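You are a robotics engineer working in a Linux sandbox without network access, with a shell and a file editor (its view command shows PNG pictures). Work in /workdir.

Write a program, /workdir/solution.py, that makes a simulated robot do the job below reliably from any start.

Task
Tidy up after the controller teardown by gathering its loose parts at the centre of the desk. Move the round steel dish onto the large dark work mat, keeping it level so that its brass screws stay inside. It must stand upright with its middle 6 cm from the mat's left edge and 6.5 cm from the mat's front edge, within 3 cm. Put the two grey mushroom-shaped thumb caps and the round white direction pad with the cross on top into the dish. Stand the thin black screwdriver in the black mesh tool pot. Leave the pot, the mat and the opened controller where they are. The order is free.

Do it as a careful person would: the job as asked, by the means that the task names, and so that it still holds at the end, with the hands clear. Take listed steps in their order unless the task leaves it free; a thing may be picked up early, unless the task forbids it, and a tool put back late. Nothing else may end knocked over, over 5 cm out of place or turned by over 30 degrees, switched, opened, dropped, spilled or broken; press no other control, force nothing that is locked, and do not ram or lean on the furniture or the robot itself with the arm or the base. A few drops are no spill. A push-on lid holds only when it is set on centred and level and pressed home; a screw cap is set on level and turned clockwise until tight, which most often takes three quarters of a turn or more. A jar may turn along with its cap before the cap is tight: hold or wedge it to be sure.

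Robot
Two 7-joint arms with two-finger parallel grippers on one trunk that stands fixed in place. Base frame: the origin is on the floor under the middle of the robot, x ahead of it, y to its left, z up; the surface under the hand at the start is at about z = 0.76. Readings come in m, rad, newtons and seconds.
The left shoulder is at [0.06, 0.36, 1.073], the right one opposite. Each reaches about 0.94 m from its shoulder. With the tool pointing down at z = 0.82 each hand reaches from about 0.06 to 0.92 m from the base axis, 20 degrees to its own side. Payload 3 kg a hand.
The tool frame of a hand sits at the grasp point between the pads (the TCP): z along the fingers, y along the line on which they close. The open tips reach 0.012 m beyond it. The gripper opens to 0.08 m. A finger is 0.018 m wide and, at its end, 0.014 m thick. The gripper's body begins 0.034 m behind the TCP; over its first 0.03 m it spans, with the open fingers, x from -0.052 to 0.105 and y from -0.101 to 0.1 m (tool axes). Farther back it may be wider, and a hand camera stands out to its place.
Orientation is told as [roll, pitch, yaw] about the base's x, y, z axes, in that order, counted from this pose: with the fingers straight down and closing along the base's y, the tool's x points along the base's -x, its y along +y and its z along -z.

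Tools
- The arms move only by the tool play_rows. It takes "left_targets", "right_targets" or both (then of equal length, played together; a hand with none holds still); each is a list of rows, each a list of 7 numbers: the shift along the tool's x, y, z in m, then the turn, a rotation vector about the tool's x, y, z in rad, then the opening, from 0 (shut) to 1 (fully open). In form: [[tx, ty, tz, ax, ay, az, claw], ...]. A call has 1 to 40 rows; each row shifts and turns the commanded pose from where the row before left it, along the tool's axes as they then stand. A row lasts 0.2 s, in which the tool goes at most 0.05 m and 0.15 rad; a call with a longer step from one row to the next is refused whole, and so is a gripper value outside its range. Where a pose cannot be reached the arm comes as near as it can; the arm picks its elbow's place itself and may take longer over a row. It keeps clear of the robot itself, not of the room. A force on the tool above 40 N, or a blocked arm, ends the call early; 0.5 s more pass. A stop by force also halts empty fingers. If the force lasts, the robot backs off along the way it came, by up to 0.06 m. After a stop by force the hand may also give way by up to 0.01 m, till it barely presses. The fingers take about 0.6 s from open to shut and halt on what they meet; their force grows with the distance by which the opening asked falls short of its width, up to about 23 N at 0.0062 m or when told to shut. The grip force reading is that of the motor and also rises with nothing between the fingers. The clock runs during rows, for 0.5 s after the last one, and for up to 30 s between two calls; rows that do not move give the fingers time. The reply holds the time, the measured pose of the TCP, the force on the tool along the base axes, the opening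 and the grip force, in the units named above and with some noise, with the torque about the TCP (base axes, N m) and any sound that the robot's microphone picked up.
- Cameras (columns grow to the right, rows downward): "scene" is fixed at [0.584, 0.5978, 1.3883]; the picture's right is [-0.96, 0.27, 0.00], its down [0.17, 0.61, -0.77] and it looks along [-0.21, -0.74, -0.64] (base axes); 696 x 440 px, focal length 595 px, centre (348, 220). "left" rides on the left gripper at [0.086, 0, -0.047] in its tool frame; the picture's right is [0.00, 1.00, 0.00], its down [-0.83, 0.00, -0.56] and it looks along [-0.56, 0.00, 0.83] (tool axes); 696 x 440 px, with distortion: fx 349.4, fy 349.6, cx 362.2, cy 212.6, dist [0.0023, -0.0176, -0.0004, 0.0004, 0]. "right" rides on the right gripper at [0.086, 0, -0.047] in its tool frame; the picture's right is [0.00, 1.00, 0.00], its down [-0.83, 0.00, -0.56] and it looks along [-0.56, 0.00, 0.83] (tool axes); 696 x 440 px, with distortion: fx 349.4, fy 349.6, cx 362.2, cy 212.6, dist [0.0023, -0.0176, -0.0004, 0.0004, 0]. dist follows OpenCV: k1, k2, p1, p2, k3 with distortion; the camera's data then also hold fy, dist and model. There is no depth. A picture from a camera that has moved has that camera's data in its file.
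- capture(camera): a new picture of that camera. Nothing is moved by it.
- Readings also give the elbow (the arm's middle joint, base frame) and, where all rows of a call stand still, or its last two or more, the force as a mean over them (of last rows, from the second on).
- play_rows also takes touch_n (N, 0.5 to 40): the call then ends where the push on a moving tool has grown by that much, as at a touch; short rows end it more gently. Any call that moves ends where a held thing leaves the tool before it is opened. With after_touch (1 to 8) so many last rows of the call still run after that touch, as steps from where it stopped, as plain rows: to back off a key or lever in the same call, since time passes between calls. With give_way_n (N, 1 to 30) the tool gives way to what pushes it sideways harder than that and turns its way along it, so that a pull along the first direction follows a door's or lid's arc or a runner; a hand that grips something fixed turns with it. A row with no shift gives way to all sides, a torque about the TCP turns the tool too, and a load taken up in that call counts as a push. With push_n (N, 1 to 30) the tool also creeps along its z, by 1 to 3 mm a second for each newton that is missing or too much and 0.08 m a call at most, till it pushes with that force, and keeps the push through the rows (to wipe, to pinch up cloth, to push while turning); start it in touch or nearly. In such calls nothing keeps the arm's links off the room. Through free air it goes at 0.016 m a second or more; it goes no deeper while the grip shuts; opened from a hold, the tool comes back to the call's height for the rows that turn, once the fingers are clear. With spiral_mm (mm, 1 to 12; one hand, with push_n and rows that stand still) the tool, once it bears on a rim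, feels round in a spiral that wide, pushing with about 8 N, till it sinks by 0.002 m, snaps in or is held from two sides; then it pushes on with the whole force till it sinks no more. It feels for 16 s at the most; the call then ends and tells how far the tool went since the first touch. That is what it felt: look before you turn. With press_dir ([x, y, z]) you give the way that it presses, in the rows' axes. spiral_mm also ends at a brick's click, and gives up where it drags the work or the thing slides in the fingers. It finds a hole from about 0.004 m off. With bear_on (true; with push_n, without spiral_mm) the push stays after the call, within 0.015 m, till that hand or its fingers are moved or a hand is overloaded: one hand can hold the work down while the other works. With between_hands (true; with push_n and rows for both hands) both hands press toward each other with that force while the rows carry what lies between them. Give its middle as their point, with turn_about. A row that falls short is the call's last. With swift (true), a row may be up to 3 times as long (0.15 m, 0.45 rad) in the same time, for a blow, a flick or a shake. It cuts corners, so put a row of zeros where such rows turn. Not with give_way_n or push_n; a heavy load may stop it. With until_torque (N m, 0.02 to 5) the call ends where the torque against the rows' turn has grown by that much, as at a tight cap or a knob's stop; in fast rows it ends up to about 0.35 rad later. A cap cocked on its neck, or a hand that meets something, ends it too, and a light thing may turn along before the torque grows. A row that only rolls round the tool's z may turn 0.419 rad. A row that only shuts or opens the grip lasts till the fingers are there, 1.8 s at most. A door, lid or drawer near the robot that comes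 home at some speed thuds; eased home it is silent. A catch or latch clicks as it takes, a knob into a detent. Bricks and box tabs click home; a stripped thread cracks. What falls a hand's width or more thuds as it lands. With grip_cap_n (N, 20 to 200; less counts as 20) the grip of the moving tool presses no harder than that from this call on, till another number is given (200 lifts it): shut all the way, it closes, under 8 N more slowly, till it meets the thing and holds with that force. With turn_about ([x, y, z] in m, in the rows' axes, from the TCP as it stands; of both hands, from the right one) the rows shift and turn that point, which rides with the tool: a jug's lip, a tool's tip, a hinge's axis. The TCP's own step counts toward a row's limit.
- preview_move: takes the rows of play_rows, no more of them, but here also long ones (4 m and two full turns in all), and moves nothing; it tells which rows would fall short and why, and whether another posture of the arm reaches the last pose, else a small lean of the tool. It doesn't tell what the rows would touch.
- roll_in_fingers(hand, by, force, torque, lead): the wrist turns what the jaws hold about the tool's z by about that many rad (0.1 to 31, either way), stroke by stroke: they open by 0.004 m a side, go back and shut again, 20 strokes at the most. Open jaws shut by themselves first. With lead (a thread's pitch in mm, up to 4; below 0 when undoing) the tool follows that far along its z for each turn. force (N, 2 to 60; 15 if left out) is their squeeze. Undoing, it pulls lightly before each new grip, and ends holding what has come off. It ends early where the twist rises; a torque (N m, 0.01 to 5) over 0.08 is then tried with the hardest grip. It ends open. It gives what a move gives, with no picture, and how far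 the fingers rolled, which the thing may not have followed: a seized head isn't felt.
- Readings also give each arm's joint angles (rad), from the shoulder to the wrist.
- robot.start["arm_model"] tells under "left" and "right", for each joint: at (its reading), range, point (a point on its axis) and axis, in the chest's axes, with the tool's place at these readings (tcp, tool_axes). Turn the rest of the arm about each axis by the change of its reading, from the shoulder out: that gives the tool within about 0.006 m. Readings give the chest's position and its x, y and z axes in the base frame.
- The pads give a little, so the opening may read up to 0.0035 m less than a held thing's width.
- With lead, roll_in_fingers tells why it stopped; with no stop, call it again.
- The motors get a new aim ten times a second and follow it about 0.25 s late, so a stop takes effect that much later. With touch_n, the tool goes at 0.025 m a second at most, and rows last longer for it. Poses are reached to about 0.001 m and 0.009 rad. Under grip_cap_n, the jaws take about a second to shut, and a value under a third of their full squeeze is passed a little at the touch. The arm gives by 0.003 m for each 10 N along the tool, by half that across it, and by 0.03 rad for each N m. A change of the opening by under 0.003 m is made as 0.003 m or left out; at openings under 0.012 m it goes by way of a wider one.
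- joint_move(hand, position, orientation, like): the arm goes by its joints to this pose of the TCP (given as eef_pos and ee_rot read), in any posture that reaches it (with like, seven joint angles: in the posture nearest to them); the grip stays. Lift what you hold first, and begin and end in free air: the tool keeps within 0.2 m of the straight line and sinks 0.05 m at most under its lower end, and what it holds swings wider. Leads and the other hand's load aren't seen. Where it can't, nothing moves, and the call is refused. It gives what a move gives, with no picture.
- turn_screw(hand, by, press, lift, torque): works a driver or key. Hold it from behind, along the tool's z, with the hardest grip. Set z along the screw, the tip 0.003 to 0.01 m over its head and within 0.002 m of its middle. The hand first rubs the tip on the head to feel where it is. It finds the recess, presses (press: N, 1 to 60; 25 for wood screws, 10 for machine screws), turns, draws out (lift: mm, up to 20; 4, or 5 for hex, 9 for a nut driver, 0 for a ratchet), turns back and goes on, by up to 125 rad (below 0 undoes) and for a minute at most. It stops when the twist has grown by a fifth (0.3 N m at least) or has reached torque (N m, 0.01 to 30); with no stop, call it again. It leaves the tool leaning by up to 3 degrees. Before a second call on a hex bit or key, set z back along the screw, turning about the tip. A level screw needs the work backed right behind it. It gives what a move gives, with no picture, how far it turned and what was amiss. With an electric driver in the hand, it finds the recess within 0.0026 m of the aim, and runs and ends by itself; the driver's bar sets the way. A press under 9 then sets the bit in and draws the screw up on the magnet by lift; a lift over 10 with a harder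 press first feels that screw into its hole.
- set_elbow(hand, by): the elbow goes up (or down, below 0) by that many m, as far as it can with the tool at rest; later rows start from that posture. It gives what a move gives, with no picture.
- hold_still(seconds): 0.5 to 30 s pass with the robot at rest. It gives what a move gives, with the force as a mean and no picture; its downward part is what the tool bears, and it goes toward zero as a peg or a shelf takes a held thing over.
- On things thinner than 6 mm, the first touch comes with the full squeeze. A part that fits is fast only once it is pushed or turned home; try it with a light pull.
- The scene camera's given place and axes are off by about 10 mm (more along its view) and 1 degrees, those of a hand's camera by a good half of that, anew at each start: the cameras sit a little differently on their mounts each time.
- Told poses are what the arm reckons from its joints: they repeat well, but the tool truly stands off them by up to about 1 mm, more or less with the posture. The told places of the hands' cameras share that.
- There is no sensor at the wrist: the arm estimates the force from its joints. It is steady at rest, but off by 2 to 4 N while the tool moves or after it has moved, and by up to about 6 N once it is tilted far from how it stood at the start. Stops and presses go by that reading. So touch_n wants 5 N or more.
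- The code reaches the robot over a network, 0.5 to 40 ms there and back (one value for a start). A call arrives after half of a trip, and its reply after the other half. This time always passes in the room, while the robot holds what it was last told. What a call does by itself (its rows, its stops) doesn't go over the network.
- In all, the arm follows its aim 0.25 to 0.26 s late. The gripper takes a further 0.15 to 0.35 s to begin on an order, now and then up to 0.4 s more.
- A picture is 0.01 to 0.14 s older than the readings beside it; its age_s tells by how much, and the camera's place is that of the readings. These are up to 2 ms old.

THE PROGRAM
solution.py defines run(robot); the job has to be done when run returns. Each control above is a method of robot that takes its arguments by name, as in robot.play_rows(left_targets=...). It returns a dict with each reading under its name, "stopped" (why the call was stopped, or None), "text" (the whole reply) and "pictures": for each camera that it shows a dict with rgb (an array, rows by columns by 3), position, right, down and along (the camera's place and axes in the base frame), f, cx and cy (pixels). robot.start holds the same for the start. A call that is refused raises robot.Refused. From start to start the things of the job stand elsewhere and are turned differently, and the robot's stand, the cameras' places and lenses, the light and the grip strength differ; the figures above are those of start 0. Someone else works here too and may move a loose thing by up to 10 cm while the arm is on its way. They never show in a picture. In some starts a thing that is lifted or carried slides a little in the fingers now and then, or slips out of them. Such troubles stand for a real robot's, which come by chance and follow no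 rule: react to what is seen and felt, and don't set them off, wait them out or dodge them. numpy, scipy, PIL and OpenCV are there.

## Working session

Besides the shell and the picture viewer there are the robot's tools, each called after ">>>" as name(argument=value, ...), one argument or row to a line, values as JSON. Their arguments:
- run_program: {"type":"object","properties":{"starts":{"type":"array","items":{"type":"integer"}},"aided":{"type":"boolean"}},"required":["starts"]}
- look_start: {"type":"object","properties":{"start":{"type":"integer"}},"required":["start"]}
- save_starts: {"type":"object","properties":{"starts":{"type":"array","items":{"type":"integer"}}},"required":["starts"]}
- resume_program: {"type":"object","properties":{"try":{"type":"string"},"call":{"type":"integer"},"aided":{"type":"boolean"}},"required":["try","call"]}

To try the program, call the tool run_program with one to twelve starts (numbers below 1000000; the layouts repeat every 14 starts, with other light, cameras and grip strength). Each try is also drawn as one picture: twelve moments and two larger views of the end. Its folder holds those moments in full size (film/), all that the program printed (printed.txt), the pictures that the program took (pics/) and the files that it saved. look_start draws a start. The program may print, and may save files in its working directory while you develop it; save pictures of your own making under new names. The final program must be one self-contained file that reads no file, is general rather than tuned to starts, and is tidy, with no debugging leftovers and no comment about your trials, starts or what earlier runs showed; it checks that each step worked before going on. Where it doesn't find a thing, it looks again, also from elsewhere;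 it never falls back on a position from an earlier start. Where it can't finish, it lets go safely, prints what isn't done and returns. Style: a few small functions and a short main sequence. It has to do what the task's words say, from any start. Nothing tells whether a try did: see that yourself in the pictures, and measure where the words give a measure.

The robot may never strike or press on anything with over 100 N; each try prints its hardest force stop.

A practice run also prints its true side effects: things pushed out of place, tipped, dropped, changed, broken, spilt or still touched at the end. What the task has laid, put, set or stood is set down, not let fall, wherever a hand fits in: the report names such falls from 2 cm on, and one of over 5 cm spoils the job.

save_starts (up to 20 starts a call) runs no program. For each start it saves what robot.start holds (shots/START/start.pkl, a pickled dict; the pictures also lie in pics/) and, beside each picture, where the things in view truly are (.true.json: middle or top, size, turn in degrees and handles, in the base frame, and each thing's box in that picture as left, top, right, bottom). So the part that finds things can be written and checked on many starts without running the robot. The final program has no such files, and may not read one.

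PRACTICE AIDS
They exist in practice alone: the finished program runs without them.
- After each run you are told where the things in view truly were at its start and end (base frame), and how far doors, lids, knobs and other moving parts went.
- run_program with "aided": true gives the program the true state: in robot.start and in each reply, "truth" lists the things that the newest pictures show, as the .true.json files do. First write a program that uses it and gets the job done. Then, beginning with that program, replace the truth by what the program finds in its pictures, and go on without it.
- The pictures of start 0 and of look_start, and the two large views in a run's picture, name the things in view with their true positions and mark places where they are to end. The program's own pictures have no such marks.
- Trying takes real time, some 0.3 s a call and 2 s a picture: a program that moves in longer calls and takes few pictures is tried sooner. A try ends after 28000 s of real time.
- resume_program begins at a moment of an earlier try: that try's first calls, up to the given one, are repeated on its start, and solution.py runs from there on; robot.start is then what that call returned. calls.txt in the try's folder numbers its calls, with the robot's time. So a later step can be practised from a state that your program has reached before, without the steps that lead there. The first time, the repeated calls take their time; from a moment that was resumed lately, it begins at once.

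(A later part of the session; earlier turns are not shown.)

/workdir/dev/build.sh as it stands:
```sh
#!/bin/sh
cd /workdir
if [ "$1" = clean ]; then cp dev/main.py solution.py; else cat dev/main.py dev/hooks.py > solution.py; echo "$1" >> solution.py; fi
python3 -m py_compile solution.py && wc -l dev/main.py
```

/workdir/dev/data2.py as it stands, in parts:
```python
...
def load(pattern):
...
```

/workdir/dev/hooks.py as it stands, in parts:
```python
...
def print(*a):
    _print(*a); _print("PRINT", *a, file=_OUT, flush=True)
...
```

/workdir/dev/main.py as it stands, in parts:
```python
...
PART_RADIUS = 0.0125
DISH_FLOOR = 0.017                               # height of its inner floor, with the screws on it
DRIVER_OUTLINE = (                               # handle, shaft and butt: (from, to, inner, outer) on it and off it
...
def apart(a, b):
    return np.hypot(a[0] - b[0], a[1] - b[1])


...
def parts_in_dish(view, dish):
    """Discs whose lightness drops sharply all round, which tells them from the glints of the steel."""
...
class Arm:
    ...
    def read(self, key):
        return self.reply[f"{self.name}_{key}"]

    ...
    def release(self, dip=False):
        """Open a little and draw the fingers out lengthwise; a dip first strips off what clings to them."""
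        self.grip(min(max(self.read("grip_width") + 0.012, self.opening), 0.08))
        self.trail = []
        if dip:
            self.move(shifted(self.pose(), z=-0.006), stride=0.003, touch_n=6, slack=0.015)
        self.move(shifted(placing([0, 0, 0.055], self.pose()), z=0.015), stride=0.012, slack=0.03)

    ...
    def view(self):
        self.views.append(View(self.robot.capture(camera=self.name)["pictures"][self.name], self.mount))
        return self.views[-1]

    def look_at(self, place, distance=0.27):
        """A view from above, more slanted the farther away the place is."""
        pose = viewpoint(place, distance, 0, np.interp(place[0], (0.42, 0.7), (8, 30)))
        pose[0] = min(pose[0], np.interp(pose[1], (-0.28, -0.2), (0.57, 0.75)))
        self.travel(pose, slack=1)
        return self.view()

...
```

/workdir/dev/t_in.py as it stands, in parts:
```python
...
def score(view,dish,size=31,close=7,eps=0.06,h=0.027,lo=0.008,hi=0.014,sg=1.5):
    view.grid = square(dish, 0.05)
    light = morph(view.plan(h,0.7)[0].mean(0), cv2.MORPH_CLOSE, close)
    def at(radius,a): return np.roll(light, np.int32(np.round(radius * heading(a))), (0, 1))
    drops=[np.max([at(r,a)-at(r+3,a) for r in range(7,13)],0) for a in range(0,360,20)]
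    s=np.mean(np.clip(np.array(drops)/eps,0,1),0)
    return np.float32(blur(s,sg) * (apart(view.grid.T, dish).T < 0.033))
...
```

```bash
cd /workdir/dev && cat > t_in2.py <<'EOF'
from data2 import *
from main import *
import main
np.set_printoptions(precision=2,suppress=True,linewidth=200)
def pk(score,grid,least): return np.r_[1,np.sort(score[(score>0.0)&(score==cv2.dilate(score,np.ones((25,25))))])[::-1],0,0,0,0]
main.peaks=pk
R={'final':[], 'other':[]}
for pat in ('009_*','011_*','017_*','018_*','022_*','025_*','027_*'):
  for d in load(pat):
    kind='final' if d['tag']=='move_dish/seek/look_at' else 'other' if 'look_into' in d['tag'] else None
    if kind:
        c=d['truth']['dish']['centre']
        n=sum(apart(d['truth'][k]['centre'],c)<0.045 and d['truth'][k]['centre'][2]<0.8 for k in('pad','cap0','cap1') if k in d['truth'])
        s=parts_in_dish(view(d),c)
        R[kind].append((round(s[n],2),round(s[n+1],2),n,d['run'],d['i']))
for k,v in R.items():
    print(k,len(v)); print('  weakest true',[(float(a),r,i) for a,b,n,r,i in sorted(v)[:8]]); print('  strongest false',[(float(b),n,r,i) for a,b,n,r,i in sorted(v,key=lambda x:-x[1])[:8]])
EOF
python3 t_in2.py
```

```text
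final 27
  weakest true [(0.1599999964237213, '027_start63', 42), (0.2800000011920929, '027_start57', 40), (0.3400000035762787, '027_start59', 45), (0.36000001430511475, '022_start50', 47), (0.3700000047683716, '022_start52', 63), (0.3700000047683716, '022_start48', 42), (0.3700000047683716, '027_start58', 48), (0.3799999952316284, '027_start61', 47)]
  strongest false [(0.2199999988079071, 3, '009_start27', 30), (0.1899999976158142, 3, '009_start22', 30), (0.17000000178813934, 3, '027_start57', 40), (0.1599999964237213, np.int64(2), '022_start55', 72), (0.15000000596046448, np.int64(2), '022_start51', 62), (0.15000000596046448, 3, '027_start58', 48), (0.12999999523162842, 3, '009_start24', 27), (0.12999999523162842, 3, '022_start50', 47)]
other 340
  weakest true [(0.20999999344348907, '018_start55', 58), (0.28999999165534973, '027_start63', 40), (0.3199999928474426, '027_start63', 38), (0.3199999928474426, '018_start49', 55), (0.33000001311302185, '022_start52', 23), (0.33000001311302185, '027_start59', 42), (0.33000001311302185, '027_start63', 28), (0.3400000035762787, '022_start52', 37)]
  strongest false [(0.3499999940395355, 3, '018_start47', 43), (0.3499999940395355, 3, '018_start47', 44), (0.3199999928474426, 3, '018_start47', 45), (0.3100000023841858, np.int64(1), '018_start49', 24), (0.3100000023841858, np.int64(0), '022_start49', 11), (0.3100000023841858, np.int64(1), '022_start49', 15), (0.3100000023841858, np.int64(1), '022_start49', 18), (0.30000001192092896, np.int64(1), '009_start21', 18)]
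```

```bash
cd /workdir && python3 - <<'EOF'
p='dev/main.py'; s=open(p).read()
def rep(a,b):
    global s
    assert s.count(a)==1,(a,s.count(a)); s=s.replace(a,b)
rep("DISH_FLOOR = 0.017                               # height of its inner floor, with the screws on it",
    "DISH_FLOOR = 0.0185                              # height that just clears the screws on its inner floor")
rep("z=-0.006), stride=0.003, touch_n=6, slack=0.015)","z=-0.008), stride=0.003, touch_n=6, slack=0.015)")
rep('''"""A view from above, more slanted the farther away the place is."""''',
    '''"""A view from above, more slanted the farther away the place is, with the hand short of the lamp."""''')
open(p,'w').write(s)
EOF
dev/build.sh clean; python3 -m pyflakes solution.py 2>&1 | head; awk 'length>130' solution.py; grep -c "" solution.py; grep -n "open(\|pickle\|truth" solution.py
```

```text
707 dev/main.py
python3.13: No module named pyflakes
707
```

>>> run_program(
  starts=[100,101,102,103,104,105,106,107,108,109,110,111],
)

```text
start 100: the program ran to its end; ended at 202 s after 113 calls; force stops 0; side effects: none; picture: runs/028_start100/film.png
truly, at the start (base frame, m): screw dish middle [0.566, 0.309, 0.772], turned -176.0 degrees; black work mat top [0.693, 0.09, 0.763], turned -90.0 degrees; black precision screwdriver middle [0.697, -0.087, 0.769], turned 161.0 degrees; tool pot middle [0.437, -0.239, 0.809], turned 33.0 degrees; white direction pad middle [0.498, 0.198, 0.764], turned -59.0 degrees; used thumb cap middle [0.552, -0.016, 0.77], turned -141.0 degrees; used thumb cap middle [0.609, -0.009, 0.77], turned 47.0 degrees; foam swab middle [0.712, -0.225, 0.763], turned -8.0 degrees; green thumbstick board middle [0.69, -0.345, 0.772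], turned -85.0 degrees; silicone heat mat middle [0.688, -0.338, 0.761], turned -88.0 degrees; right motor lead middle [0.751, -0.046, 0.792]; red battery lead middle [0.764, -0.038, 0.794]; right trigger middle [0.813, -0.077, 0.8], turned to -0.0 degrees (shut 0.0, open 18.0); grey-faced rumble motor middle [0.739, -0.032, 0.772], turned -86.0 degrees; wire clip middle [0.814, -0.15, 0.764], turned -90.0 degrees; soldering station switch middle [0.815, -0.415, 0.833], slid to 0.0 (shut 0.0, open 0.01)
truly, at the end (base frame, m): screw dish middle [0.692, 0.092, 0.775], turned -175.0 degrees; black work mat top [0.693, 0.09, 0.763], turned -90.0 degrees; black precision screwdriver middle [0.444, -0.261, 0.829], turned 123.0 degrees; tool pot middle [0.437, -0.239, 0.809], turned 34.0 degrees; white direction pad middle [0.699, 0.077, 0.783], turned -118.0 degrees; used thumb cap middle [0.71, 0.104, 0.787], turned -82.0 degrees; used thumb cap middle [0.673, 0.091, 0.787], turned 55.0 degrees; repair card middle [0.66, 0.43, 0.76], turned -86.0 degrees; soldering iron cord middle [0.671, -0.468, 0.766]; soldering iron middle [0.705, -0.53, 0.798], turned 90.0 degrees
truly, parts that move: right trigger turns from 0 (shut) to 18 (open) degrees: -0 at the start, -0 to -0 on the way, -0 at the end; soldering station switch slides from 0 (shut) to 10 (open) mm: 0 at the start, 0 to 0 on the way, 0 at the end; soldering temperature dial turns from 0 (shut) to 250 (open) degrees: 130 at the start, 130 to 130 on the way, 130 at the end; parts scale tare button slides from 0 (shut) to 2 (open) mm: -0 at the start, -0 to -0 on the way, -0 at the end; inner thumbstick turns from 0 (shut) to 22 (open) degrees: 0 at the start, 0 to 0 on the way, 0 at the end; outer thumbstick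 turns from 0 (shut) to 22 (open) degrees: 0 at the start, 0 to 0 on the way, 0 at the end; left trigger turns from 0 (shut) to 18 (open) degrees: -0 at the start, -0 to -0 on the way, -0 at the end; right bumper button slides from 0 (shut) to 1 (open) mm: -0 at the start, -0 to -0 on the way, -0 at the end

start 101: the program ran to its end; ended at 208 s after 114 calls; force stops 0; side effects: none; picture: runs/028_start101/film.png
truly, at the start (base frame, m): screw dish middle [0.54, 0.426, 0.772], turned 101.0 degrees; black work mat top [0.693, 0.09, 0.763], turned -90.0 degrees; black precision screwdriver middle [0.697, -0.087, 0.769], turned 161.0 degrees; tool pot middle [0.516, -0.409, 0.809], turned -38.0 degrees; white direction pad middle [0.537, 0.283, 0.764], turned 149.0 degrees; used thumb cap middle [0.401, 0.181, 0.77], turned 106.0 degrees; used thumb cap middle [0.362, 0.036, 0.77], turned 149.0 degrees; red battery lead middle [0.764, -0.038, 0.794]; right trigger middle [0.813, -0.077, 0.8], turned to -0.0 degrees (shut 0.0, open 18.0); foam swab middle [0.712, -0.225, 0.763], turned -8.0 degrees; repair card middle [0.66, 0.43, 0.76], turned -86.0 degrees; grey-faced rumble motor middle [0.739, -0.032, 0.772], turned -86.0 degrees; opened game controller middle [0.791, -0.021, 0.792], turned -107.0 degrees; left motor lead middle [0.771, 0.016, 0.789]; wire clip middle [0.814, -0.15, 0.764], turned -90.0 degrees; pouch battery middle [0.747, -0.005, 0.773], turned -62.0 degrees
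truly, at the end (base frame, m): screw dish middle [0.694, 0.09, 0.775], turned 97.0 degrees; black work mat top [0.693, 0.09, 0.763], turned -90.0 degrees; black precision screwdriver middle [0.514, -0.443, 0.83], turned 117.0 degrees; tool pot middle [0.516, -0.414, 0.809], turned -37.0 degrees; white direction pad middle [0.7, 0.077, 0.781], turned 70.0 degrees; used thumb cap middle [0.674, 0.091, 0.787], turned 118.0 degrees; used thumb cap middle [0.712, 0.103, 0.787], turned -147.0 degrees; repair card middle [0.66, 0.43, 0.76], turned -86.0 degrees; soldering iron cord middle [0.671, -0.468, 0.766]; soldering iron middle [0.705, -0.53, 0.798], turned 90.0 degrees
truly, parts that move: right trigger turns from 0 (shut) to 18 (open) degrees: -0 at the start, -0 to -0 on the way, -0 at the end; soldering station switch slides from 0 (shut) to 10 (open) mm: 0 at the start, 0 to 0 on the way, 0 at the end; soldering temperature dial turns from 0 (shut) to 250 (open) degrees: 130 at the start, 130 to 130 on the way, 130 at the end; parts scale tare button slides from 0 (shut) to 2 (open) mm: -0 at the start, -0 to -0 on the way, -0 at the end; inner thumbstick turns from 0 (shut) to 22 (open) degrees: 0 at the start, 0 to 0 on the way, 0 at the end; outer thumbstick turns from 0 (shut) to 22 (open) degrees: 0 at the start, 0 to 0 on the way, 0 at the end; right bumper button slides from 0 (shut) to 1 (open) mm: -0 at the start, -0 to -0 on the way, -0 at the end; right paddle microswitch button slides from 0 (shut) to 1 (open) mm: -0 at the start, -0 to -0 on the way, -0 at the end

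start 102: the program ran to its end; ended at 187 s after 111 calls; force stops 0; side effects: none; picture: runs/028_start102/film.png
truly, at the start (base frame, m): screw dish middle [0.541, 0.178, 0.772], turned -95.0 degrees; black work mat top [0.643, 0.04, 0.763], turned -90.0 degrees; black precision screwdriver middle [0.647, -0.137, 0.769], turned 161.0 degrees; tool pot middle [0.38, -0.452, 0.809], turned -85.0 degrees; white direction pad middle [0.408, 0.25, 0.764], turned 34.0 degrees; used thumb cap middle [0.551, 0.058, 0.77], turned 34.0 degrees; used thumb cap middle [0.363, -0.133, 0.77], turned 134.0 degrees; brass screw middle [0.554, 0.174, 0.775], turned -41.0 degrees; brass screw middle [0.528, 0.164, 0.775], turned 89.0 degrees; right motor lead middle [0.701, -0.096, 0.792]; red battery lead middle [0.714, -0.088, 0.794]; repair card middle [0.61, 0.38, 0.76], turned -86.0 degrees; right trigger middle [0.763, -0.127, 0.8], turned to -0.0 degrees (shut 0.0, open 18.0); grey-faced rumble motor middle [0.689, -0.082, 0.772], turned -86.0 degrees; foam swab middle [0.662, -0.275, 0.763], turned -8.0 degrees; opened game controller middle [0.741, -0.071, 0.792], turned -107.0 degrees
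truly, at the end (base frame, m): screw dish middle [0.644, 0.041, 0.775], turned -95.0 degrees; black work mat top [0.643, 0.04, 0.763], turned -90.0 degrees; black precision screwdriver middle [0.374, -0.478, 0.829], turned 88.0 degrees; tool pot middle [0.38, -0.454, 0.809], turned -85.0 degrees; white direction pad middle [0.624, 0.043, 0.783], turned 47.0 degrees; used thumb cap middle [0.649, 0.025, 0.787], turned -23.0 degrees; used thumb cap middle [0.66, 0.055, 0.787], turned -144.0 degrees; repair card middle [0.61, 0.38, 0.76], turned -86.0 degrees; green thumbstick board middle [0.64, -0.395, 0.772], turned -85.0 degrees; silicone heat mat middle [0.638, -0.388, 0.761], turned -88.0 degrees; soldering iron cord middle [0.621, -0.518, 0.766]; soldering iron middle [0.655, -0.58, 0.798], turned 90.0 degrees
truly, parts that move: right trigger turns from 0 (shut) to 18 (open) degrees: -0 at the start, -0 to -0 on the way, -0 at the end; parts scale tare button slides from 0 (shut) to 2 (open) mm: -0 at the start, -0 to -0 on the way, -0 at the end; soldering station switch slides from 0 (shut) to 10 (open) mm: 0 at the start, 0 to 0 on the way, 0 at the end; soldering temperature dial turns from 0 (shut) to 250 (open) degrees: 130 at the start, 130 to 130 on the way, 130 at the end; inner thumbstick turns from 0 (shut) to 22 (open) degrees: 0 at the start, 0 to 0 on the way, 0 at the end; left trigger turns from 0 (shut) to 18 (open) degrees: -0 at the start, -0 to -0 on the way, -0 at the end; outer thumbstick turns from 0 (shut) to 22 (open) degrees: 0 at the start, 0 to 0 on the way, 0 at the end; right bumper button slides from 0 (shut) to 1 (open) mm: -0 at the start, -0 to -0 on the way, -0 at the end

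start 103: the program ran to its end; ended at 207 s after 114 calls; force stops 0; side effects: none; picture: runs/028_start103/film.png
truly, at the start (base frame, m): screw dish middle [0.54, 0.341, 0.772], turned -44.0 degrees; black work mat top [0.693, 0.04, 0.763], turned -90.0 degrees; black precision screwdriver middle [0.697, -0.137, 0.769], turned 161.0 degrees; tool pot middle [0.435, -0.306, 0.809], turned -17.0 degrees; white direction pad middle [0.576, -0.065, 0.764], turned 136.0 degrees; used thumb cap middle [0.4, 0.304, 0.77], turned -1.0 degrees; used thumb cap middle [0.45, -0.085, 0.77], turned -129.0 degrees; red battery lead middle [0.764, -0.088, 0.794]; grey-faced rumble motor middle [0.739, -0.082, 0.772], turned -86.0 degrees; pouch battery middle [0.747, -0.055, 0.773], turned -62.0 degrees; silver-faced rumble motor middle [0.761, -0.031, 0.772], turned -94.0 degrees; opened game controller middle [0.791, -0.071, 0.792], turned -107.0 degrees; work mat middle [0.753, -0.053, 0.761], turned -90.0 degrees; right trigger middle [0.813, -0.127, 0.8], turned to -0.0 degrees (shut 0.0, open 18.0); inner thumbstick middle [0.791, -0.052, 0.771], turned to 0.0 degrees (shut 0.0, open 22.0); right bumper button middle [0.818, -0.122, 0.783], slid to -0.0 (shut 0.0, open 0.001)
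truly, at the end (base frame, m): screw dish middle [0.693, 0.039, 0.775], turned -41.0 degrees; black work mat top [0.693, 0.04, 0.763], turned -90.0 degrees; black precision screwdriver middle [0.44, -0.332, 0.83], turned 131.0 degrees; tool pot middle [0.435, -0.306, 0.809], turned -17.0 degrees; white direction pad middle [0.674, 0.035, 0.783], turned 169.0 degrees; used thumb cap middle [0.697, 0.021, 0.787], turned -68.0 degrees; used thumb cap middle [0.709, 0.053, 0.787], turned -63.0 degrees; repair card middle [0.66, 0.38, 0.76], turned -86.0 degrees; green thumbstick board middle [0.69, -0.395, 0.772], turned -85.0 degrees
truly, parts that move: right trigger turns from 0 (shut) to 18 (open) degrees: -0 at the start, -0 to -0 on the way, -0 at the end; inner thumbstick turns from 0 (shut) to 22 (open) degrees: 0 at the start, 0 to 0 on the way, 0 at the end; right bumper button slides from 0 (shut) to 1 (open) mm: -0 at the start, -0 to -0 on the way, -0 at the end; soldering station switch slides from 0 (shut) to 10 (open) mm: 0 at the start, 0 to 0 on the way, 0 at the end; soldering temperature dial turns from 0 (shut) to 250 (open) degrees: 130 at the start, 130 to 130 on the way, 130 at the end; parts scale tare button slides from 0 (shut) to 2 (open) mm: -0 at the start, -0 to -0 on the way, -0 at the end; left trigger turns from 0 (shut) to 18 (open) degrees: -0 at the start, -0 to -0 on the way, -0 at the end; outer thumbstick turns from 0 (shut) to 22 (open) degrees: 0 at the start, 0 to 0 on the way, 0 at the end

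start 104: the program ran to its end; ended at 210 s after 121 calls; force stops 0; side effects: none; picture: runs/028_start104/film.png
truly, at the start (base frame, m): screw dish middle [0.59, 0.333, 0.772], turned 88.0 degrees; black work mat top [0.743, 0.04, 0.763], turned -90.0 degrees; black precision screwdriver middle [0.747, -0.137, 0.769], turned 161.0 degrees; tool pot middle [0.612, -0.392, 0.809], turned -155.0 degrees; white direction pad middle [0.461, -0.103, 0.764], turned -129.0 degrees; used thumb cap middle [0.629, 0.102, 0.77], turned 45.0 degrees; used thumb cap middle [0.634, -0.081, 0.77], turned 129.0 degrees; foam swab middle [0.762, -0.275, 0.763], turned -8.0 degrees; green thumbstick board middle [0.74, -0.395, 0.772], turned -85.0 degrees; silicone heat mat middle [0.738, -0.388, 0.761], turned -88.0 degrees; red battery lead middle [0.814, -0.088, 0.794]; grey-faced rumble motor middle [0.789, -0.082, 0.772], turned -86.0 degrees; repair card middle [0.71, 0.38, 0.76], turned -86.0 degrees; right trigger middle [0.863, -0.127, 0.8], turned to -0.0 degrees (shut 0.0, open 18.0); pouch battery middle [0.797, -0.055, 0.773], turned -62.0 degrees; opened game controller middle [0.841, -0.071, 0.792], turned -107.0 degrees
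truly, at the end (base frame, m): screw dish middle [0.744, 0.043, 0.775], turned 90.0 degrees; black work mat top [0.743, 0.04, 0.763], turned -90.0 degrees; black precision screwdriver middle [0.612, -0.417, 0.829], turned 115.0 degrees; tool pot middle [0.612, -0.393, 0.809], turned -155.0 degrees; white direction pad middle [0.761, 0.06, 0.783], turned -67.0 degrees; used thumb cap middle [0.749, 0.027, 0.787], turned -10.0 degrees; used thumb cap middle [0.727, 0.043, 0.787], turned 92.0 degrees
truly, parts that move: right trigger turns from 0 (shut) to 18 (open) degrees: -0 at the start, -0 to -0 on the way, -0 at the end; soldering temperature dial turns from 0 (shut) to 250 (open) degrees: 130 at the start, 130 to 130 on the way, 130 at the end; soldering station switch slides from 0 (shut) to 10 (open) mm: 0 at the start, 0 to 0 on the way, 0 at the end; inner thumbstick turns from 0 (shut) to 22 (open) degrees: 0 at the start, 0 to 0 on the way, 0 at the end; parts scale tare button slides from 0 (shut) to 2 (open) mm: -0 at the start, -0 to -0 on the way, -0 at the end; outer thumbstick turns from 0 (shut) to 22 (open) degrees: 0 at the start, 0 to 0 on the way, 0 at the end; right bumper button slides from 0 (shut) to 1 (open) mm: -0 at the start, -0 to -0 on the way, -0 at the end; right paddle microswitch button slides from 0 (shut) to 1 (open) mm: -0 at the start, -0 to -0 on the way, -0 at the end

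start 105: the program ran to its end; ended at 190 s after 111 calls; force stops 0; side effects: none; picture: runs/028_start105/film.png
truly, at the start (base frame, m): screw dish middle [0.498, 0.287, 0.772], turned 41.0 degrees; black work mat top [0.643, 0.04, 0.763], turned -90.0 degrees; black precision screwdriver middle [0.647, -0.137, 0.769], turned 161.0 degrees; tool pot middle [0.391, -0.256, 0.809], turned 68.0 degrees; white direction pad middle [0.36, 0.032, 0.764], turned -31.0 degrees; used thumb cap middle [0.544, 0.065, 0.77], turned -151.0 degrees; used thumb cap middle [0.431, -0.041, 0.77], turned 112.0 degrees; right motor lead middle [0.701, -0.096, 0.792]; red battery lead middle [0.714, -0.088, 0.794]; right trigger middle [0.763, -0.127, 0.8], turned to -0.0 degrees (shut 0.0, open 18.0); opened game controller middle [0.741, -0.071, 0.792], turned -107.0 degrees; grey-faced rumble motor middle [0.689, -0.082, 0.772], turned -86.0 degrees; left motor lead middle [0.721, -0.034, 0.789]; pouch battery middle [0.697, -0.055, 0.773], turned -62.0 degrees; left trigger middle [0.791, -0.036, 0.799], turned to -0.0 degrees (shut 0.0, open 18.0); silver-faced rumble motor middle [0.711, -0.032, 0.772], turned -94.0 degrees
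truly, at the end (base frame, m): screw dish middle [0.644, 0.041, 0.775], turned 43.0 degrees; black work mat top [0.643, 0.04, 0.763], turned -90.0 degrees; black precision screwdriver middle [0.4, -0.282, 0.829], turned 123.0 degrees; tool pot middle [0.392, -0.258, 0.809], turned 68.0 degrees; white direction pad middle [0.623, 0.042, 0.781], turned 8.0 degrees; used thumb cap middle [0.646, 0.034, 0.787], turned 169.0 degrees; used thumb cap middle [0.658, 0.056, 0.787], turned -180.0 degrees; repair card middle [0.61, 0.38, 0.76], turned -86.0 degrees; green thumbstick board middle [0.64, -0.395, 0.772], turned -85.0 degrees; silicone heat mat middle [0.638, -0.388, 0.761], turned -88.0 degrees; soldering iron cord middle [0.621, -0.518, 0.766]; soldering iron middle [0.655, -0.58, 0.798], turned 90.0 degrees
truly, parts that move: right trigger turns from 0 (shut) to 18 (open) degrees: -0 at the start, -0 to -0 on the way, -0 at the end; left trigger turns from 0 (shut) to 18 (open) degrees: -0 at the start, -0 to -0 on the way, -0 at the end; parts scale tare button slides from 0 (shut) to 2 (open) mm: -0 at the start, -0 to -0 on the way, -0 at the end; soldering station switch slides from 0 (shut) to 10 (open) mm: 0 at the start, 0 to 0 on the way, 0 at the end; soldering temperature dial turns from 0 (shut) to 250 (open) degrees: 130 at the start, 130 to 130 on the way, 130 at the end; inner thumbstick turns from 0 (shut) to 22 (open) degrees: 0 at the start, 0 to 0 on the way, 0 at the end; outer thumbstick turns from 0 (shut) to 22 (open) degrees: 0 at the start, 0 to 0 on the way, 0 at the end; right bumper button slides from 0 (shut) to 1 (open) mm: -0 at the start, -0 to -0 on the way, -0 at the end

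start 106: the program ran to its end; ended at 200 s after 113 calls; force stops 0; side effects: none; picture: runs/028_start106/film.png
truly, at the start (base frame, m): screw dish middle [0.706, 0.148, 0.772], turned -165.0 degrees; black work mat top [0.693, -0.01, 0.763], turned -90.0 degrees; black precision screwdriver middle [0.697, -0.187, 0.769], turned 161.0 degrees; tool pot middle [0.525, -0.357, 0.809], turned -22.0 degrees; white direction pad middle [0.549, 0.023, 0.764], turned 152.0 degrees; used thumb cap middle [0.36, 0.242, 0.77], turned 92.0 degrees; used thumb cap middle [0.395, -0.159, 0.77], turned -89.0 degrees; red battery lead middle [0.764, -0.138, 0.794]; right trigger middle [0.813, -0.177, 0.8], turned to -0.0 degrees (shut 0.0, open 18.0); grey-faced rumble motor middle [0.739, -0.132, 0.772], turned -86.0 degrees; foam swab middle [0.712, -0.325, 0.763], turned -8.0 degrees; opened game controller middle [0.791, -0.122, 0.792], turned -107.0 degrees; pouch battery middle [0.747, -0.105, 0.773], turned -62.0 degrees; right bumper button middle [0.818, -0.172, 0.783], slid to -0.0 (shut 0.0, open 0.001); silver-faced rumble motor middle [0.761, -0.082, 0.772], turned -94.0 degrees; work mat middle [0.753, -0.103, 0.761], turned -90.0 degrees
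truly, at the end (base frame, m): screw dish middle [0.694, -0.008, 0.775], turned -162.0 degrees; black work mat top [0.693, -0.01, 0.763], turned -90.0 degrees; black precision screwdriver middle [0.527, -0.381, 0.829], turned 120.0 degrees; tool pot middle [0.525, -0.357, 0.809], turned -22.0 degrees; white direction pad middle [0.7, -0.022, 0.783], turned 98.0 degrees; used thumb cap middle [0.675, -0.01, 0.787], turned 117.0 degrees; used thumb cap middle [0.709, 0.006, 0.787], turned 1.0 degrees; repair card middle [0.66, 0.33, 0.76], turned -86.0 degrees
truly, parts that move: right trigger turns from 0 (shut) to 18 (open) degrees: -0 at the start, -0 to -0 on the way, -0 at the end; right bumper button slides from 0 (shut) to 1 (open) mm: -0 at the start, -0 to -0 on the way, -0 at the end; inner thumbstick turns from 0 (shut) to 22 (open) degrees: 0 at the start, 0 to 0 on the way, 0 at the end; soldering temperature dial turns from 0 (shut) to 250 (open) degrees: 130 at the start, 130 to 130 on the way, 130 at the end; soldering station switch slides from 0 (shut) to 10 (open) mm: 0 at the start, 0 to 0 on the way, 0 at the end; parts scale tare button slides from 0 (shut) to 2 (open) mm: -0 at the start, -0 to -0 on the way, -0 at the end; left trigger turns from 0 (shut) to 18 (open) degrees: -0 at the start, -0 to -0 on the way, -0 at the end; charge key slides from 0 (shut) to 2 (open) mm: -0 at the start, -0 to -0 on the way, -0 at the end

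start 107: the program ran to its end; ended at 197 s after 113 calls; force stops 0; side effects: none; picture: runs/028_start107/film.png
truly, at the start (base frame, m): screw dish middle [0.524, 0.196, 0.772], turned -178.0 degrees; black work mat top [0.693, -0.01, 0.763], turned -90.0 degrees; black precision screwdriver middle [0.697, -0.187, 0.769], turned 161.0 degrees; tool pot middle [0.543, -0.345, 0.809], turned 44.0 degrees; white direction pad middle [0.375, -0.151, 0.764], turned 127.0 degrees; used thumb cap middle [0.371, -0.025, 0.77], turned -161.0 degrees; used thumb cap middle [0.512, -0.032, 0.77], turned -72.0 degrees; foam swab middle [0.712, -0.325, 0.763], turned -8.0 degrees; right motor lead middle [0.751, -0.146, 0.792]; white cell pack middle [0.771, 0.252, 0.765], turned -87.0 degrees; green thumbstick board middle [0.69, -0.445, 0.772], turned -85.0 degrees; repair card middle [0.66, 0.33, 0.76], turned -86.0 degrees; red battery lead middle [0.764, -0.138, 0.794]; silicone heat mat middle [0.688, -0.438, 0.761], turned -88.0 degrees; right trigger middle [0.813, -0.177, 0.8], turned to -0.0 degrees (shut 0.0, open 18.0); grey-faced rumble motor middle [0.739, -0.132, 0.772], turned -86.0 degrees
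truly, at the end (base frame, m): screw dish middle [0.692, -0.009, 0.775], turned -178.0 degrees; black work mat top [0.693, -0.01, 0.763], turned -90.0 degrees; black precision screwdriver middle [0.549, -0.371, 0.829], turned 114.0 degrees; tool pot middle [0.544, -0.347, 0.809], turned 46.0 degrees; white direction pad middle [0.709, 0.005, 0.781], turned -153.0 degrees; used thumb cap middle [0.674, -0.01, 0.787], turned -118.0 degrees; used thumb cap middle [0.698, -0.021, 0.788], turned -119.0 degrees; repair card middle [0.66, 0.33, 0.76], turned -86.0 degrees
truly, parts that move: right trigger turns from 0 (shut) to 18 (open) degrees: -0 at the start, -0 to -0 on the way, -0 at the end; isopropyl alcohol spray trigger turns from 0 (shut) to 20 (open) degrees: -0 at the start, -0 to -0 on the way, -0 at the end; soldering temperature dial turns from 0 (shut) to 250 (open) degrees: 130 at the start, 130 to 130 on the way, 130 at the end; soldering station switch slides from 0 (shut) to 10 (open) mm: 0 at the start, 0 to 0 on the way, 0 at the end; parts scale tare button slides from 0 (shut) to 2 (open) mm: -0 at the start, -0 to -0 on the way, -0 at the end; inner thumbstick turns from 0 (shut) to 22 (open) degrees: 0 at the start, 0 to 0 on the way, 0 at the end; left trigger turns from 0 (shut) to 18 (open) degrees: -0 at the start, -0 to -0 on the way, -0 at the end; right bumper button slides from 0 (shut) to 1 (open) mm: -0 at the start, -0 to -0 on the way, -0 at the end

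start 108: the program ran to its end; ended at 193 s after 113 calls; force stops 0; side effects: none; picture: runs/028_start108/film.png
truly, at the start (base frame, m): screw dish middle [0.601, 0.216, 0.772], turned -55.0 degrees; black work mat top [0.693, -0.01, 0.763], turned -90.0 degrees; black precision screwdriver middle [0.697, -0.187, 0.769], turned 161.0 degrees; tool pot middle [0.528, -0.356, 0.809], turned 153.0 degrees; white direction pad middle [0.391, 0.205, 0.764], turned 116.0 degrees; used thumb cap middle [0.435, 0.253, 0.77], turned -124.0 degrees; used thumb cap middle [0.533, -0.008, 0.77], turned -20.0 degrees; repair card middle [0.66, 0.33, 0.76], turned -86.0 degrees; white cell pack middle [0.771, 0.252, 0.765], turned -87.0 degrees; open ink pad middle [0.765, 0.365, 0.765], turned -90.0 degrees; blue cell pack middle [0.813, 0.256, 0.765], turned -95.0 degrees; parts scale tare button middle [0.704, 0.515, 0.779], slid to -0.0 (shut 0.0, open 0.002); rubber stamp middle [0.85, 0.37, 0.799], turned -90.0 degrees; black cell pack middle [0.855, 0.26, 0.765], turned -84.0 degrees; right motor lead middle [0.751, -0.146, 0.792]; red battery lead middle [0.764, -0.138, 0.794]
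truly, at the end (base frame, m): screw dish middle [0.691, -0.009, 0.775], turned -57.0 degrees; black work mat top [0.693, -0.01, 0.763], turned -90.0 degrees; black precision screwdriver middle [0.53, -0.381, 0.829], turned 121.0 degrees; tool pot middle [0.528, -0.356, 0.809], turned 153.0 degrees; white direction pad middle [0.674, -0.007, 0.783], turned 133.0 degrees; used thumb cap middle [0.696, -0.024, 0.787], turned 166.0 degrees; used thumb cap middle [0.707, 0.002, 0.787], turned 35.0 degrees; repair card middle [0.66, 0.33, 0.76], turned -86.0 degrees; green thumbstick board middle [0.69, -0.445, 0.772], turned -85.0 degrees
truly, parts that move: parts scale tare button slides from 0 (shut) to 2 (open) mm: -0 at the start, -0 to -0 on the way, -0 at the end; inner thumbstick turns from 0 (shut) to 22 (open) degrees: 0 at the start, 0 to 0 on the way, 0 at the end; soldering temperature dial turns from 0 (shut) to 250 (open) degrees: 130 at the start, 130 to 130 on the way, 130 at the end; soldering station switch slides from 0 (shut) to 10 (open) mm: 0 at the start, 0 to 0 on the way, 0 at the end; right trigger turns from 0 (shut) to 18 (open) degrees: -0 at the start, -0 to -0 on the way, -0 at the end; left trigger turns from 0 (shut) to 18 (open) degrees: -0 at the start, -0 to -0 on the way, -0 at the end; left bumper button slides from 0 (shut) to 1 (open) mm: -0 at the start, -0 to -0 on the way, -0 at the end; charge key slides from 0 (shut) to 2 (open) mm: -0 at the start, -0 to -0 on the way, -0 at the end

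start 109: the program ran to its end; ended at 215 s after 114 calls; force stops 0; side effects: none; picture: runs/028_start109/film.png
truly, at the start (base frame, m): screw dish middle [0.525, 0.331, 0.772], turned -94.0 degrees; black work mat top [0.693, -0.01, 0.763], turned -90.0 degrees; black precision screwdriver middle [0.697, -0.187, 0.769], turned 161.0 degrees; tool pot middle [0.508, -0.391, 0.809], turned 170.0 degrees; white direction pad middle [0.452, -0.097, 0.764], turned 130.0 degrees; used thumb cap middle [0.361, -0.036, 0.77], turned 108.0 degrees; used thumb cap middle [0.447, -0.173, 0.77], turned 54.0 degrees; brass screw middle [0.515, 0.335, 0.775], turned -160.0 degrees; repair card middle [0.66, 0.33, 0.76], turned -86.0 degrees; foam swab middle [0.712, -0.325, 0.763], turned -8.0 degrees; green thumbstick board middle [0.69, -0.445, 0.772], turned -85.0 degrees; right motor lead middle [0.751, -0.146, 0.792]; silicone heat mat middle [0.688, -0.438, 0.761], turned -88.0 degrees; red battery lead middle [0.764, -0.138, 0.794]; open ink pad middle [0.765, 0.365, 0.765], turned -90.0 degrees; grey-faced rumble motor middle [0.739, -0.132, 0.772], turned -86.0 degrees
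truly, at the end (base frame, m): screw dish middle [0.693, -0.007, 0.775], turned -93.0 degrees; black work mat top [0.693, -0.01, 0.763], turned -90.0 degrees; black precision screwdriver middle [0.509, -0.415, 0.829], turned 119.0 degrees; tool pot middle [0.508, -0.391, 0.809], turned 170.0 degrees; white direction pad middle [0.671, -0.009, 0.782], turned 174.0 degrees; used thumb cap middle [0.699, -0.023, 0.787], turned 76.0 degrees; used thumb cap middle [0.708, 0.007, 0.787], turned 132.0 degrees; repair card middle [0.66, 0.33, 0.76], turned -86.0 degrees
truly, parts that move: parts scale tare button slides from 0 (shut) to 2 (open) mm: -0 at the start, -0 to -0 on the way, -0 at the end; soldering temperature dial turns from 0 (shut) to 250 (open) degrees: 130 at the start, 130 to 130 on the way, 130 at the end; soldering station switch slides from 0 (shut) to 10 (open) mm: 0 at the start, 0 to 0 on the way, 0 at the end; inner thumbstick turns from 0 (shut) to 22 (open) degrees: 0 at the start, 0 to 0 on the way, 0 at the end; right trigger turns from 0 (shut) to 18 (open) degrees: -0 at the start, -0 to -0 on the way, -0 at the end; right bumper button slides from 0 (shut) to 1 (open) mm: -0 at the start, -0 to -0 on the way, -0 at the end; right paddle microswitch button slides from 0 (shut) to 1 (open) mm: -0 at the start, -0 to -0 on the way, -0 at the end

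start 110: the program ran to its end; ended at 199 s after 113 calls; force stops 0; side effects: none; picture: runs/028_start110/film.png
truly, at the start (base frame, m): screw dish middle [0.582, 0.298, 0.772], turned 87.0 degrees; black work mat top [0.743, 0.09, 0.763], turned -90.0 degrees; black precision screwdriver middle [0.747, -0.087, 0.769], turned 161.0 degrees; tool pot middle [0.452, -0.313, 0.809], turned 151.0 degrees; white direction pad middle [0.646, -0.037, 0.764], turned 51.0 degrees; used thumb cap middle [0.643, 0.089, 0.77], turned 32.0 degrees; used thumb cap middle [0.449, 0.073, 0.77], turned 156.0 degrees; green thumbstick board middle [0.74, -0.345, 0.772], turned -85.0 degrees; silicone heat mat middle [0.738, -0.338, 0.761], turned -88.0 degrees; foam swab middle [0.762, -0.225, 0.763], turned -8.0 degrees
truly, at the end (base frame, m): screw dish middle [0.743, 0.093, 0.775], turned 91.0 degrees; black work mat top [0.743, 0.09, 0.763], turned -90.0 degrees; black precision screwdriver middle [0.456, -0.337, 0.829], turned 127.0 degrees; tool pot middle [0.452, -0.313, 0.809], turned 151.0 degrees; white direction pad middle [0.758, 0.107, 0.781], turned 106.0 degrees; used thumb cap middle [0.752, 0.077, 0.787], turned -24.0 degrees; used thumb cap middle [0.727, 0.092, 0.787], turned -169.0 degrees
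truly, parts that move: soldering temperature dial turns from 0 (shut) to 250 (open) degrees: 130 at the start, 130 to 130 on the way, 130 at the end; soldering station switch slides from 0 (shut) to 10 (open) mm: 0 at the start, 0 to 0 on the way, 0 at the end; inner thumbstick turns from 0 (shut) to 22 (open) degrees: 0 at the start, 0 to 0 on the way, 0 at the end; right trigger turns from 0 (shut) to 18 (open) degrees: -0 at the start, -0 to -0 on the way, -0 at the end; parts scale tare button slides from 0 (shut) to 2 (open) mm: -0 at the start, -0 to -0 on the way, -0 at the end; left trigger turns from 0 (shut) to 18 (open) degrees: -0 at the start, -0 to -0 on the way, -0 at the end; outer thumbstick turns from 0 (shut) to 22 (open) degrees: 0 at the start, 0 to 0 on the way, 0 at the end; right bumper button slides from 0 (shut) to 1 (open) mm: -0 at the start, -0 to -0 on the way, -0 at the end

start 111: the program ran to its end; ended at 206 s after 113 calls; force stops 0; side effects: none; picture: runs/028_start111/film.png
truly, at the start (base frame, m): screw dish middle [0.673, 0.214, 0.772], turned -79.0 degrees; black work mat top [0.743, -0.01, 0.763], turned -90.0 degrees; black precision screwdriver middle [0.747, -0.187, 0.769], turned 161.0 degrees; tool pot middle [0.546, -0.117, 0.809], turned 55.0 degrees; white direction pad middle [0.515, 0.054, 0.764], turned -107.0 degrees; used thumb cap middle [0.622, 0.0, 0.77], turned 146.0 degrees; used thumb cap middle [0.439, -0.145, 0.77], turned 26.0 degrees; repair card middle [0.71, 0.33, 0.76], turned -86.0 degrees; open ink pad middle [0.815, 0.365, 0.765], turned -90.0 degrees; parts scale tare button middle [0.754, 0.515, 0.779], slid to -0.0 (shut 0.0, open 0.002); white cell pack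 middle [0.821, 0.252, 0.765], turned -87.0 degrees; foam swab middle [0.762, -0.326, 0.763], turned -8.0 degrees; green thumbstick board middle [0.74, -0.445, 0.772], turned -85.0 degrees; red battery lead middle [0.814, -0.138, 0.794]; silicone heat mat middle [0.738, -0.438, 0.761], turned -88.0 degrees
truly, at the end (base frame, m): screw dish middle [0.744, -0.009, 0.775], turned -80.0 degrees; black work mat top [0.743, -0.01, 0.763], turned -90.0 degrees; black precision screwdriver middle [0.559, -0.139, 0.829], turned 134.0 degrees; tool pot middle [0.547, -0.119, 0.809], turned 55.0 degrees; white direction pad middle [0.725, -0.007, 0.782], turned -82.0 degrees; used thumb cap middle [0.75, -0.025, 0.787], turned 64.0 degrees; used thumb cap middle [0.753, -0.001, 0.787], turned 97.0 degrees
truly, parts that move: parts scale tare button slides from 0 (shut) to 2 (open) mm: -0 at the start, -0 to -0 on the way, -0 at the end; soldering temperature dial turns from 0 (shut) to 250 (open) degrees: 130 at the start, 130 to 130 on the way, 130 at the end; right trigger turns from 0 (shut) to 18 (open) degrees: -0 at the start, -0 to -0 on the way, -0 at the end; inner thumbstick turns from 0 (shut) to 22 (open) degrees: 0 at the start, 0 to 0 on the way, 0 at the end; outer thumbstick turns from 0 (shut) to 22 (open) degrees: 0 at the start, 0 to 0 on the way, 0 at the end; right bumper button slides from 0 (shut) to 1 (open) mm: -0 at the start, -0 to -0 on the way, -0 at the end; right paddle microswitch button slides from 0 (shut) to 1 (open) mm: -0 at the start, -0 to -0 on the way, -0 at the end
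```

View /workdir/runs/028_start104/film.png

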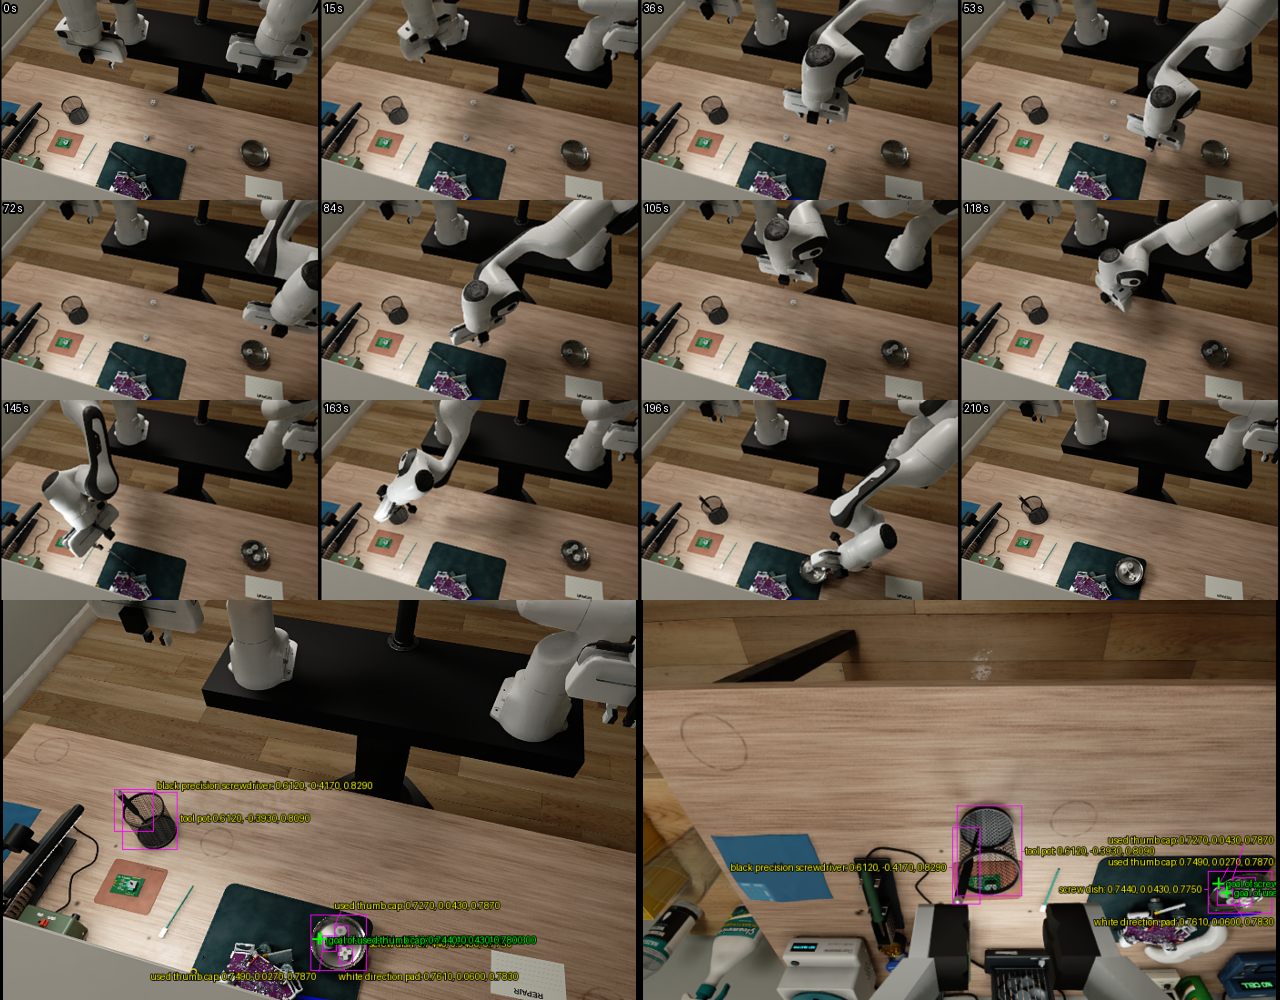

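```bash
cd /workdir && ls runs/028_start100/pics | tail -6 && python3 - <<'EOF'
import glob,cv2,numpy as np
ims=[]
for d in sorted(glob.glob('runs/028_*')):
    L=sorted(glob.glob(d+'/pics/*left.png')); R=sorted(glob.glob(d+'/pics/*right.png'))
    a=cv2.imread(L[-1])[60:260,262:462]; b=cv2.imread(R[-1])[40:300,232:492]
    im=np.hstack([cv2.resize(a,(240,240),interpolation=cv2.INTER_CUBIC),cv2.resize(b,(240,240))])
    cv2.putText(im,d[-3:],(4,16),0,0.55,(0,255,255),1); ims.append(im)
cv2.imwrite('dev/g.png',np.vstack([np.hstack(ims[i:i+3]) for i in range(0,12,3)]))
EOF
```

```text
122_left.json
122_left.png
125_left.json
125_left.png
136_left.json
136_left.png
```

View /workdir/dev/g.png

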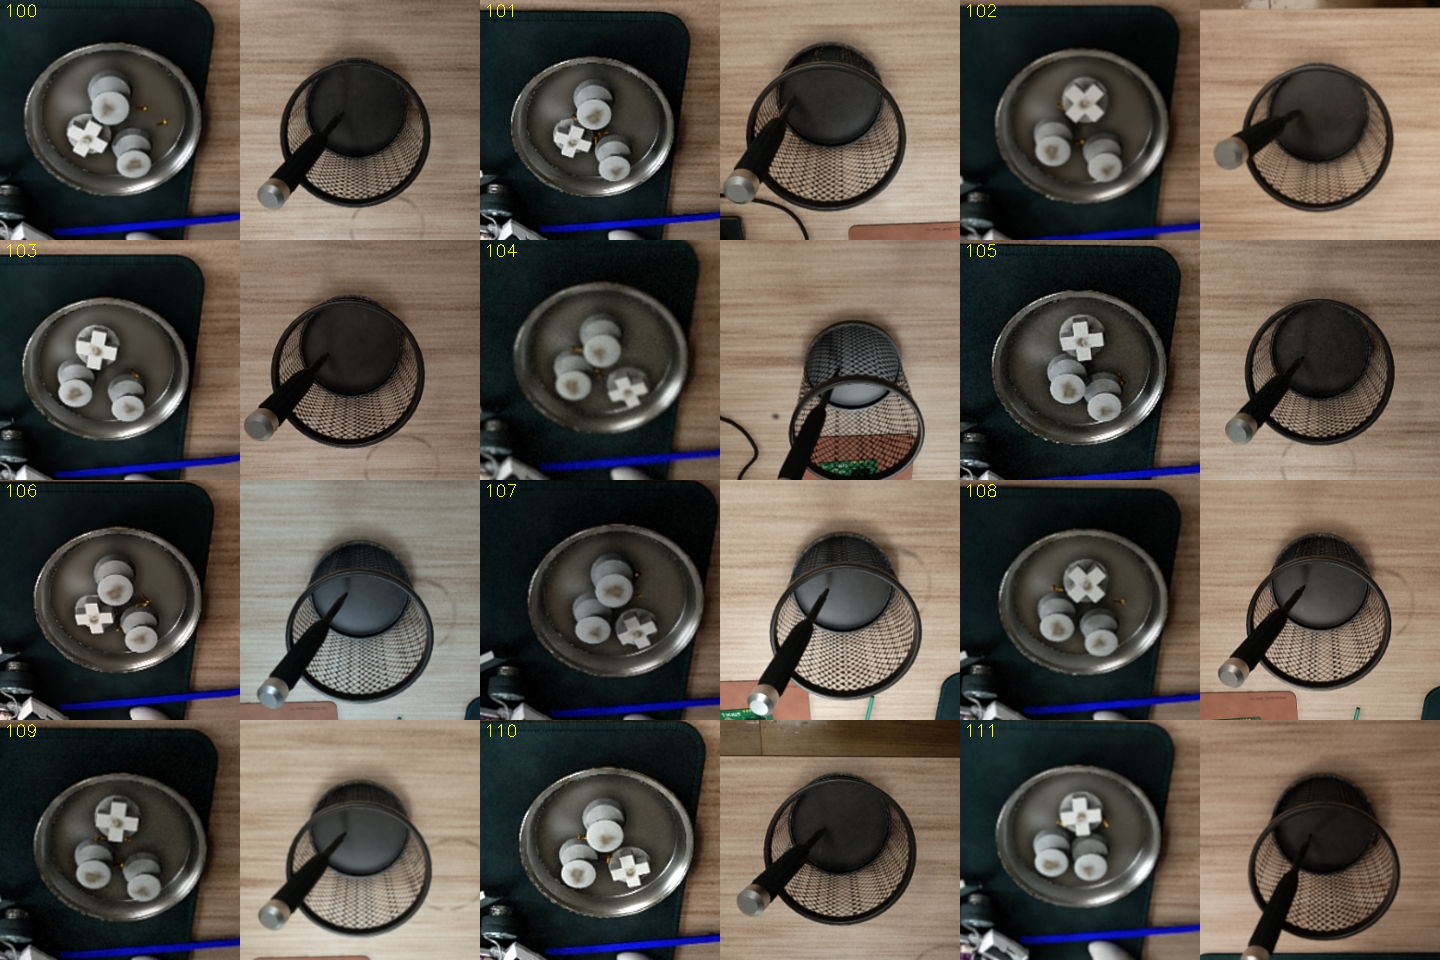

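```bash
cd /workdir && python3 - <<'EOF'
import ast,re,collections
s=open('solution.py').read(); t=ast.parse(s)
defs=[n.name for n in ast.walk(t) if isinstance(n,(ast.FunctionDef,ast.ClassDef))]+[x.id for n in t.body if isinstance(n,ast.Assign) for g in n.targets for x in ast.walk(g) if isinstance(x,ast.Name)]
print('unused:',[d for d in set(defs) if len(re.findall(r'\b'+d+r'\b',s))<2])
print('longest functions:',sorted(((n.end_lineno-n.lineno+1,n.name) for n in ast.walk(t) if isinstance(n,ast.FunctionDef)),reverse=True)[:5])
print([x%14 for x in (1400,2801,31416,77777,123452,250000,333333,420000,560001,654321,808080,999999)])
EOF
cmp solution.py dev/main.py && tail -32 solution.py
```

```text
unused: ['run']
longest functions: [(24, 'move_dish'), (22, 'stand_driver'), (21, 'pick_part'), (19, 'drop_off_part'), (19, 'camera_mount')]
[0, 1, 0, 7, 0, 2, 7, 0, 1, 3, 0, 7]
    desk.mat = next((mat for mat in find_mat(arm.views[-1]) if apart(mat, desk.mat) < 0.04), desk.mat)
    check(apart(desk.dish, desk.mat) < 0.015, "the dish is not at its place")


def persist(what, step, arm, desk):
    """Try a step until it has worked, letting go safely after each failure, and tell whether it has."""
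    for _ in range(TRIES):
        try:
            step(arm, desk)
            with contextlib.suppress(Trouble, arm.robot.Refused):
                arm.park()
            return True
        except (Trouble, arm.robot.Refused) as trouble:
            print(f"Trouble in {what}: {trouble}")
            with contextlib.suppress(Trouble, arm.robot.Refused):
                arm.recover()
    return False


def run(robot):
    left, right = Arm(robot, "left", 1), Arm(robot, "right", -1)
    try:
        desk = Desk(left, right)
    except (Trouble, robot.Refused) as trouble:
        return print("Nothing is done, as the survey of the desk failed:", trouble)
    jobs = [("putting the parts in the dish", gather_parts, left),
            ("standing the screwdriver in the pot", stand_driver, right),
            ("moving the dish onto the mat", move_dish, left)]
    for _ in range(2):                           # a later job may clear the way for an earlier one
        jobs = [job for job in jobs if not persist(*job, desk)]
    for what, _, _ in jobs:
        print("Not done:", what)
```

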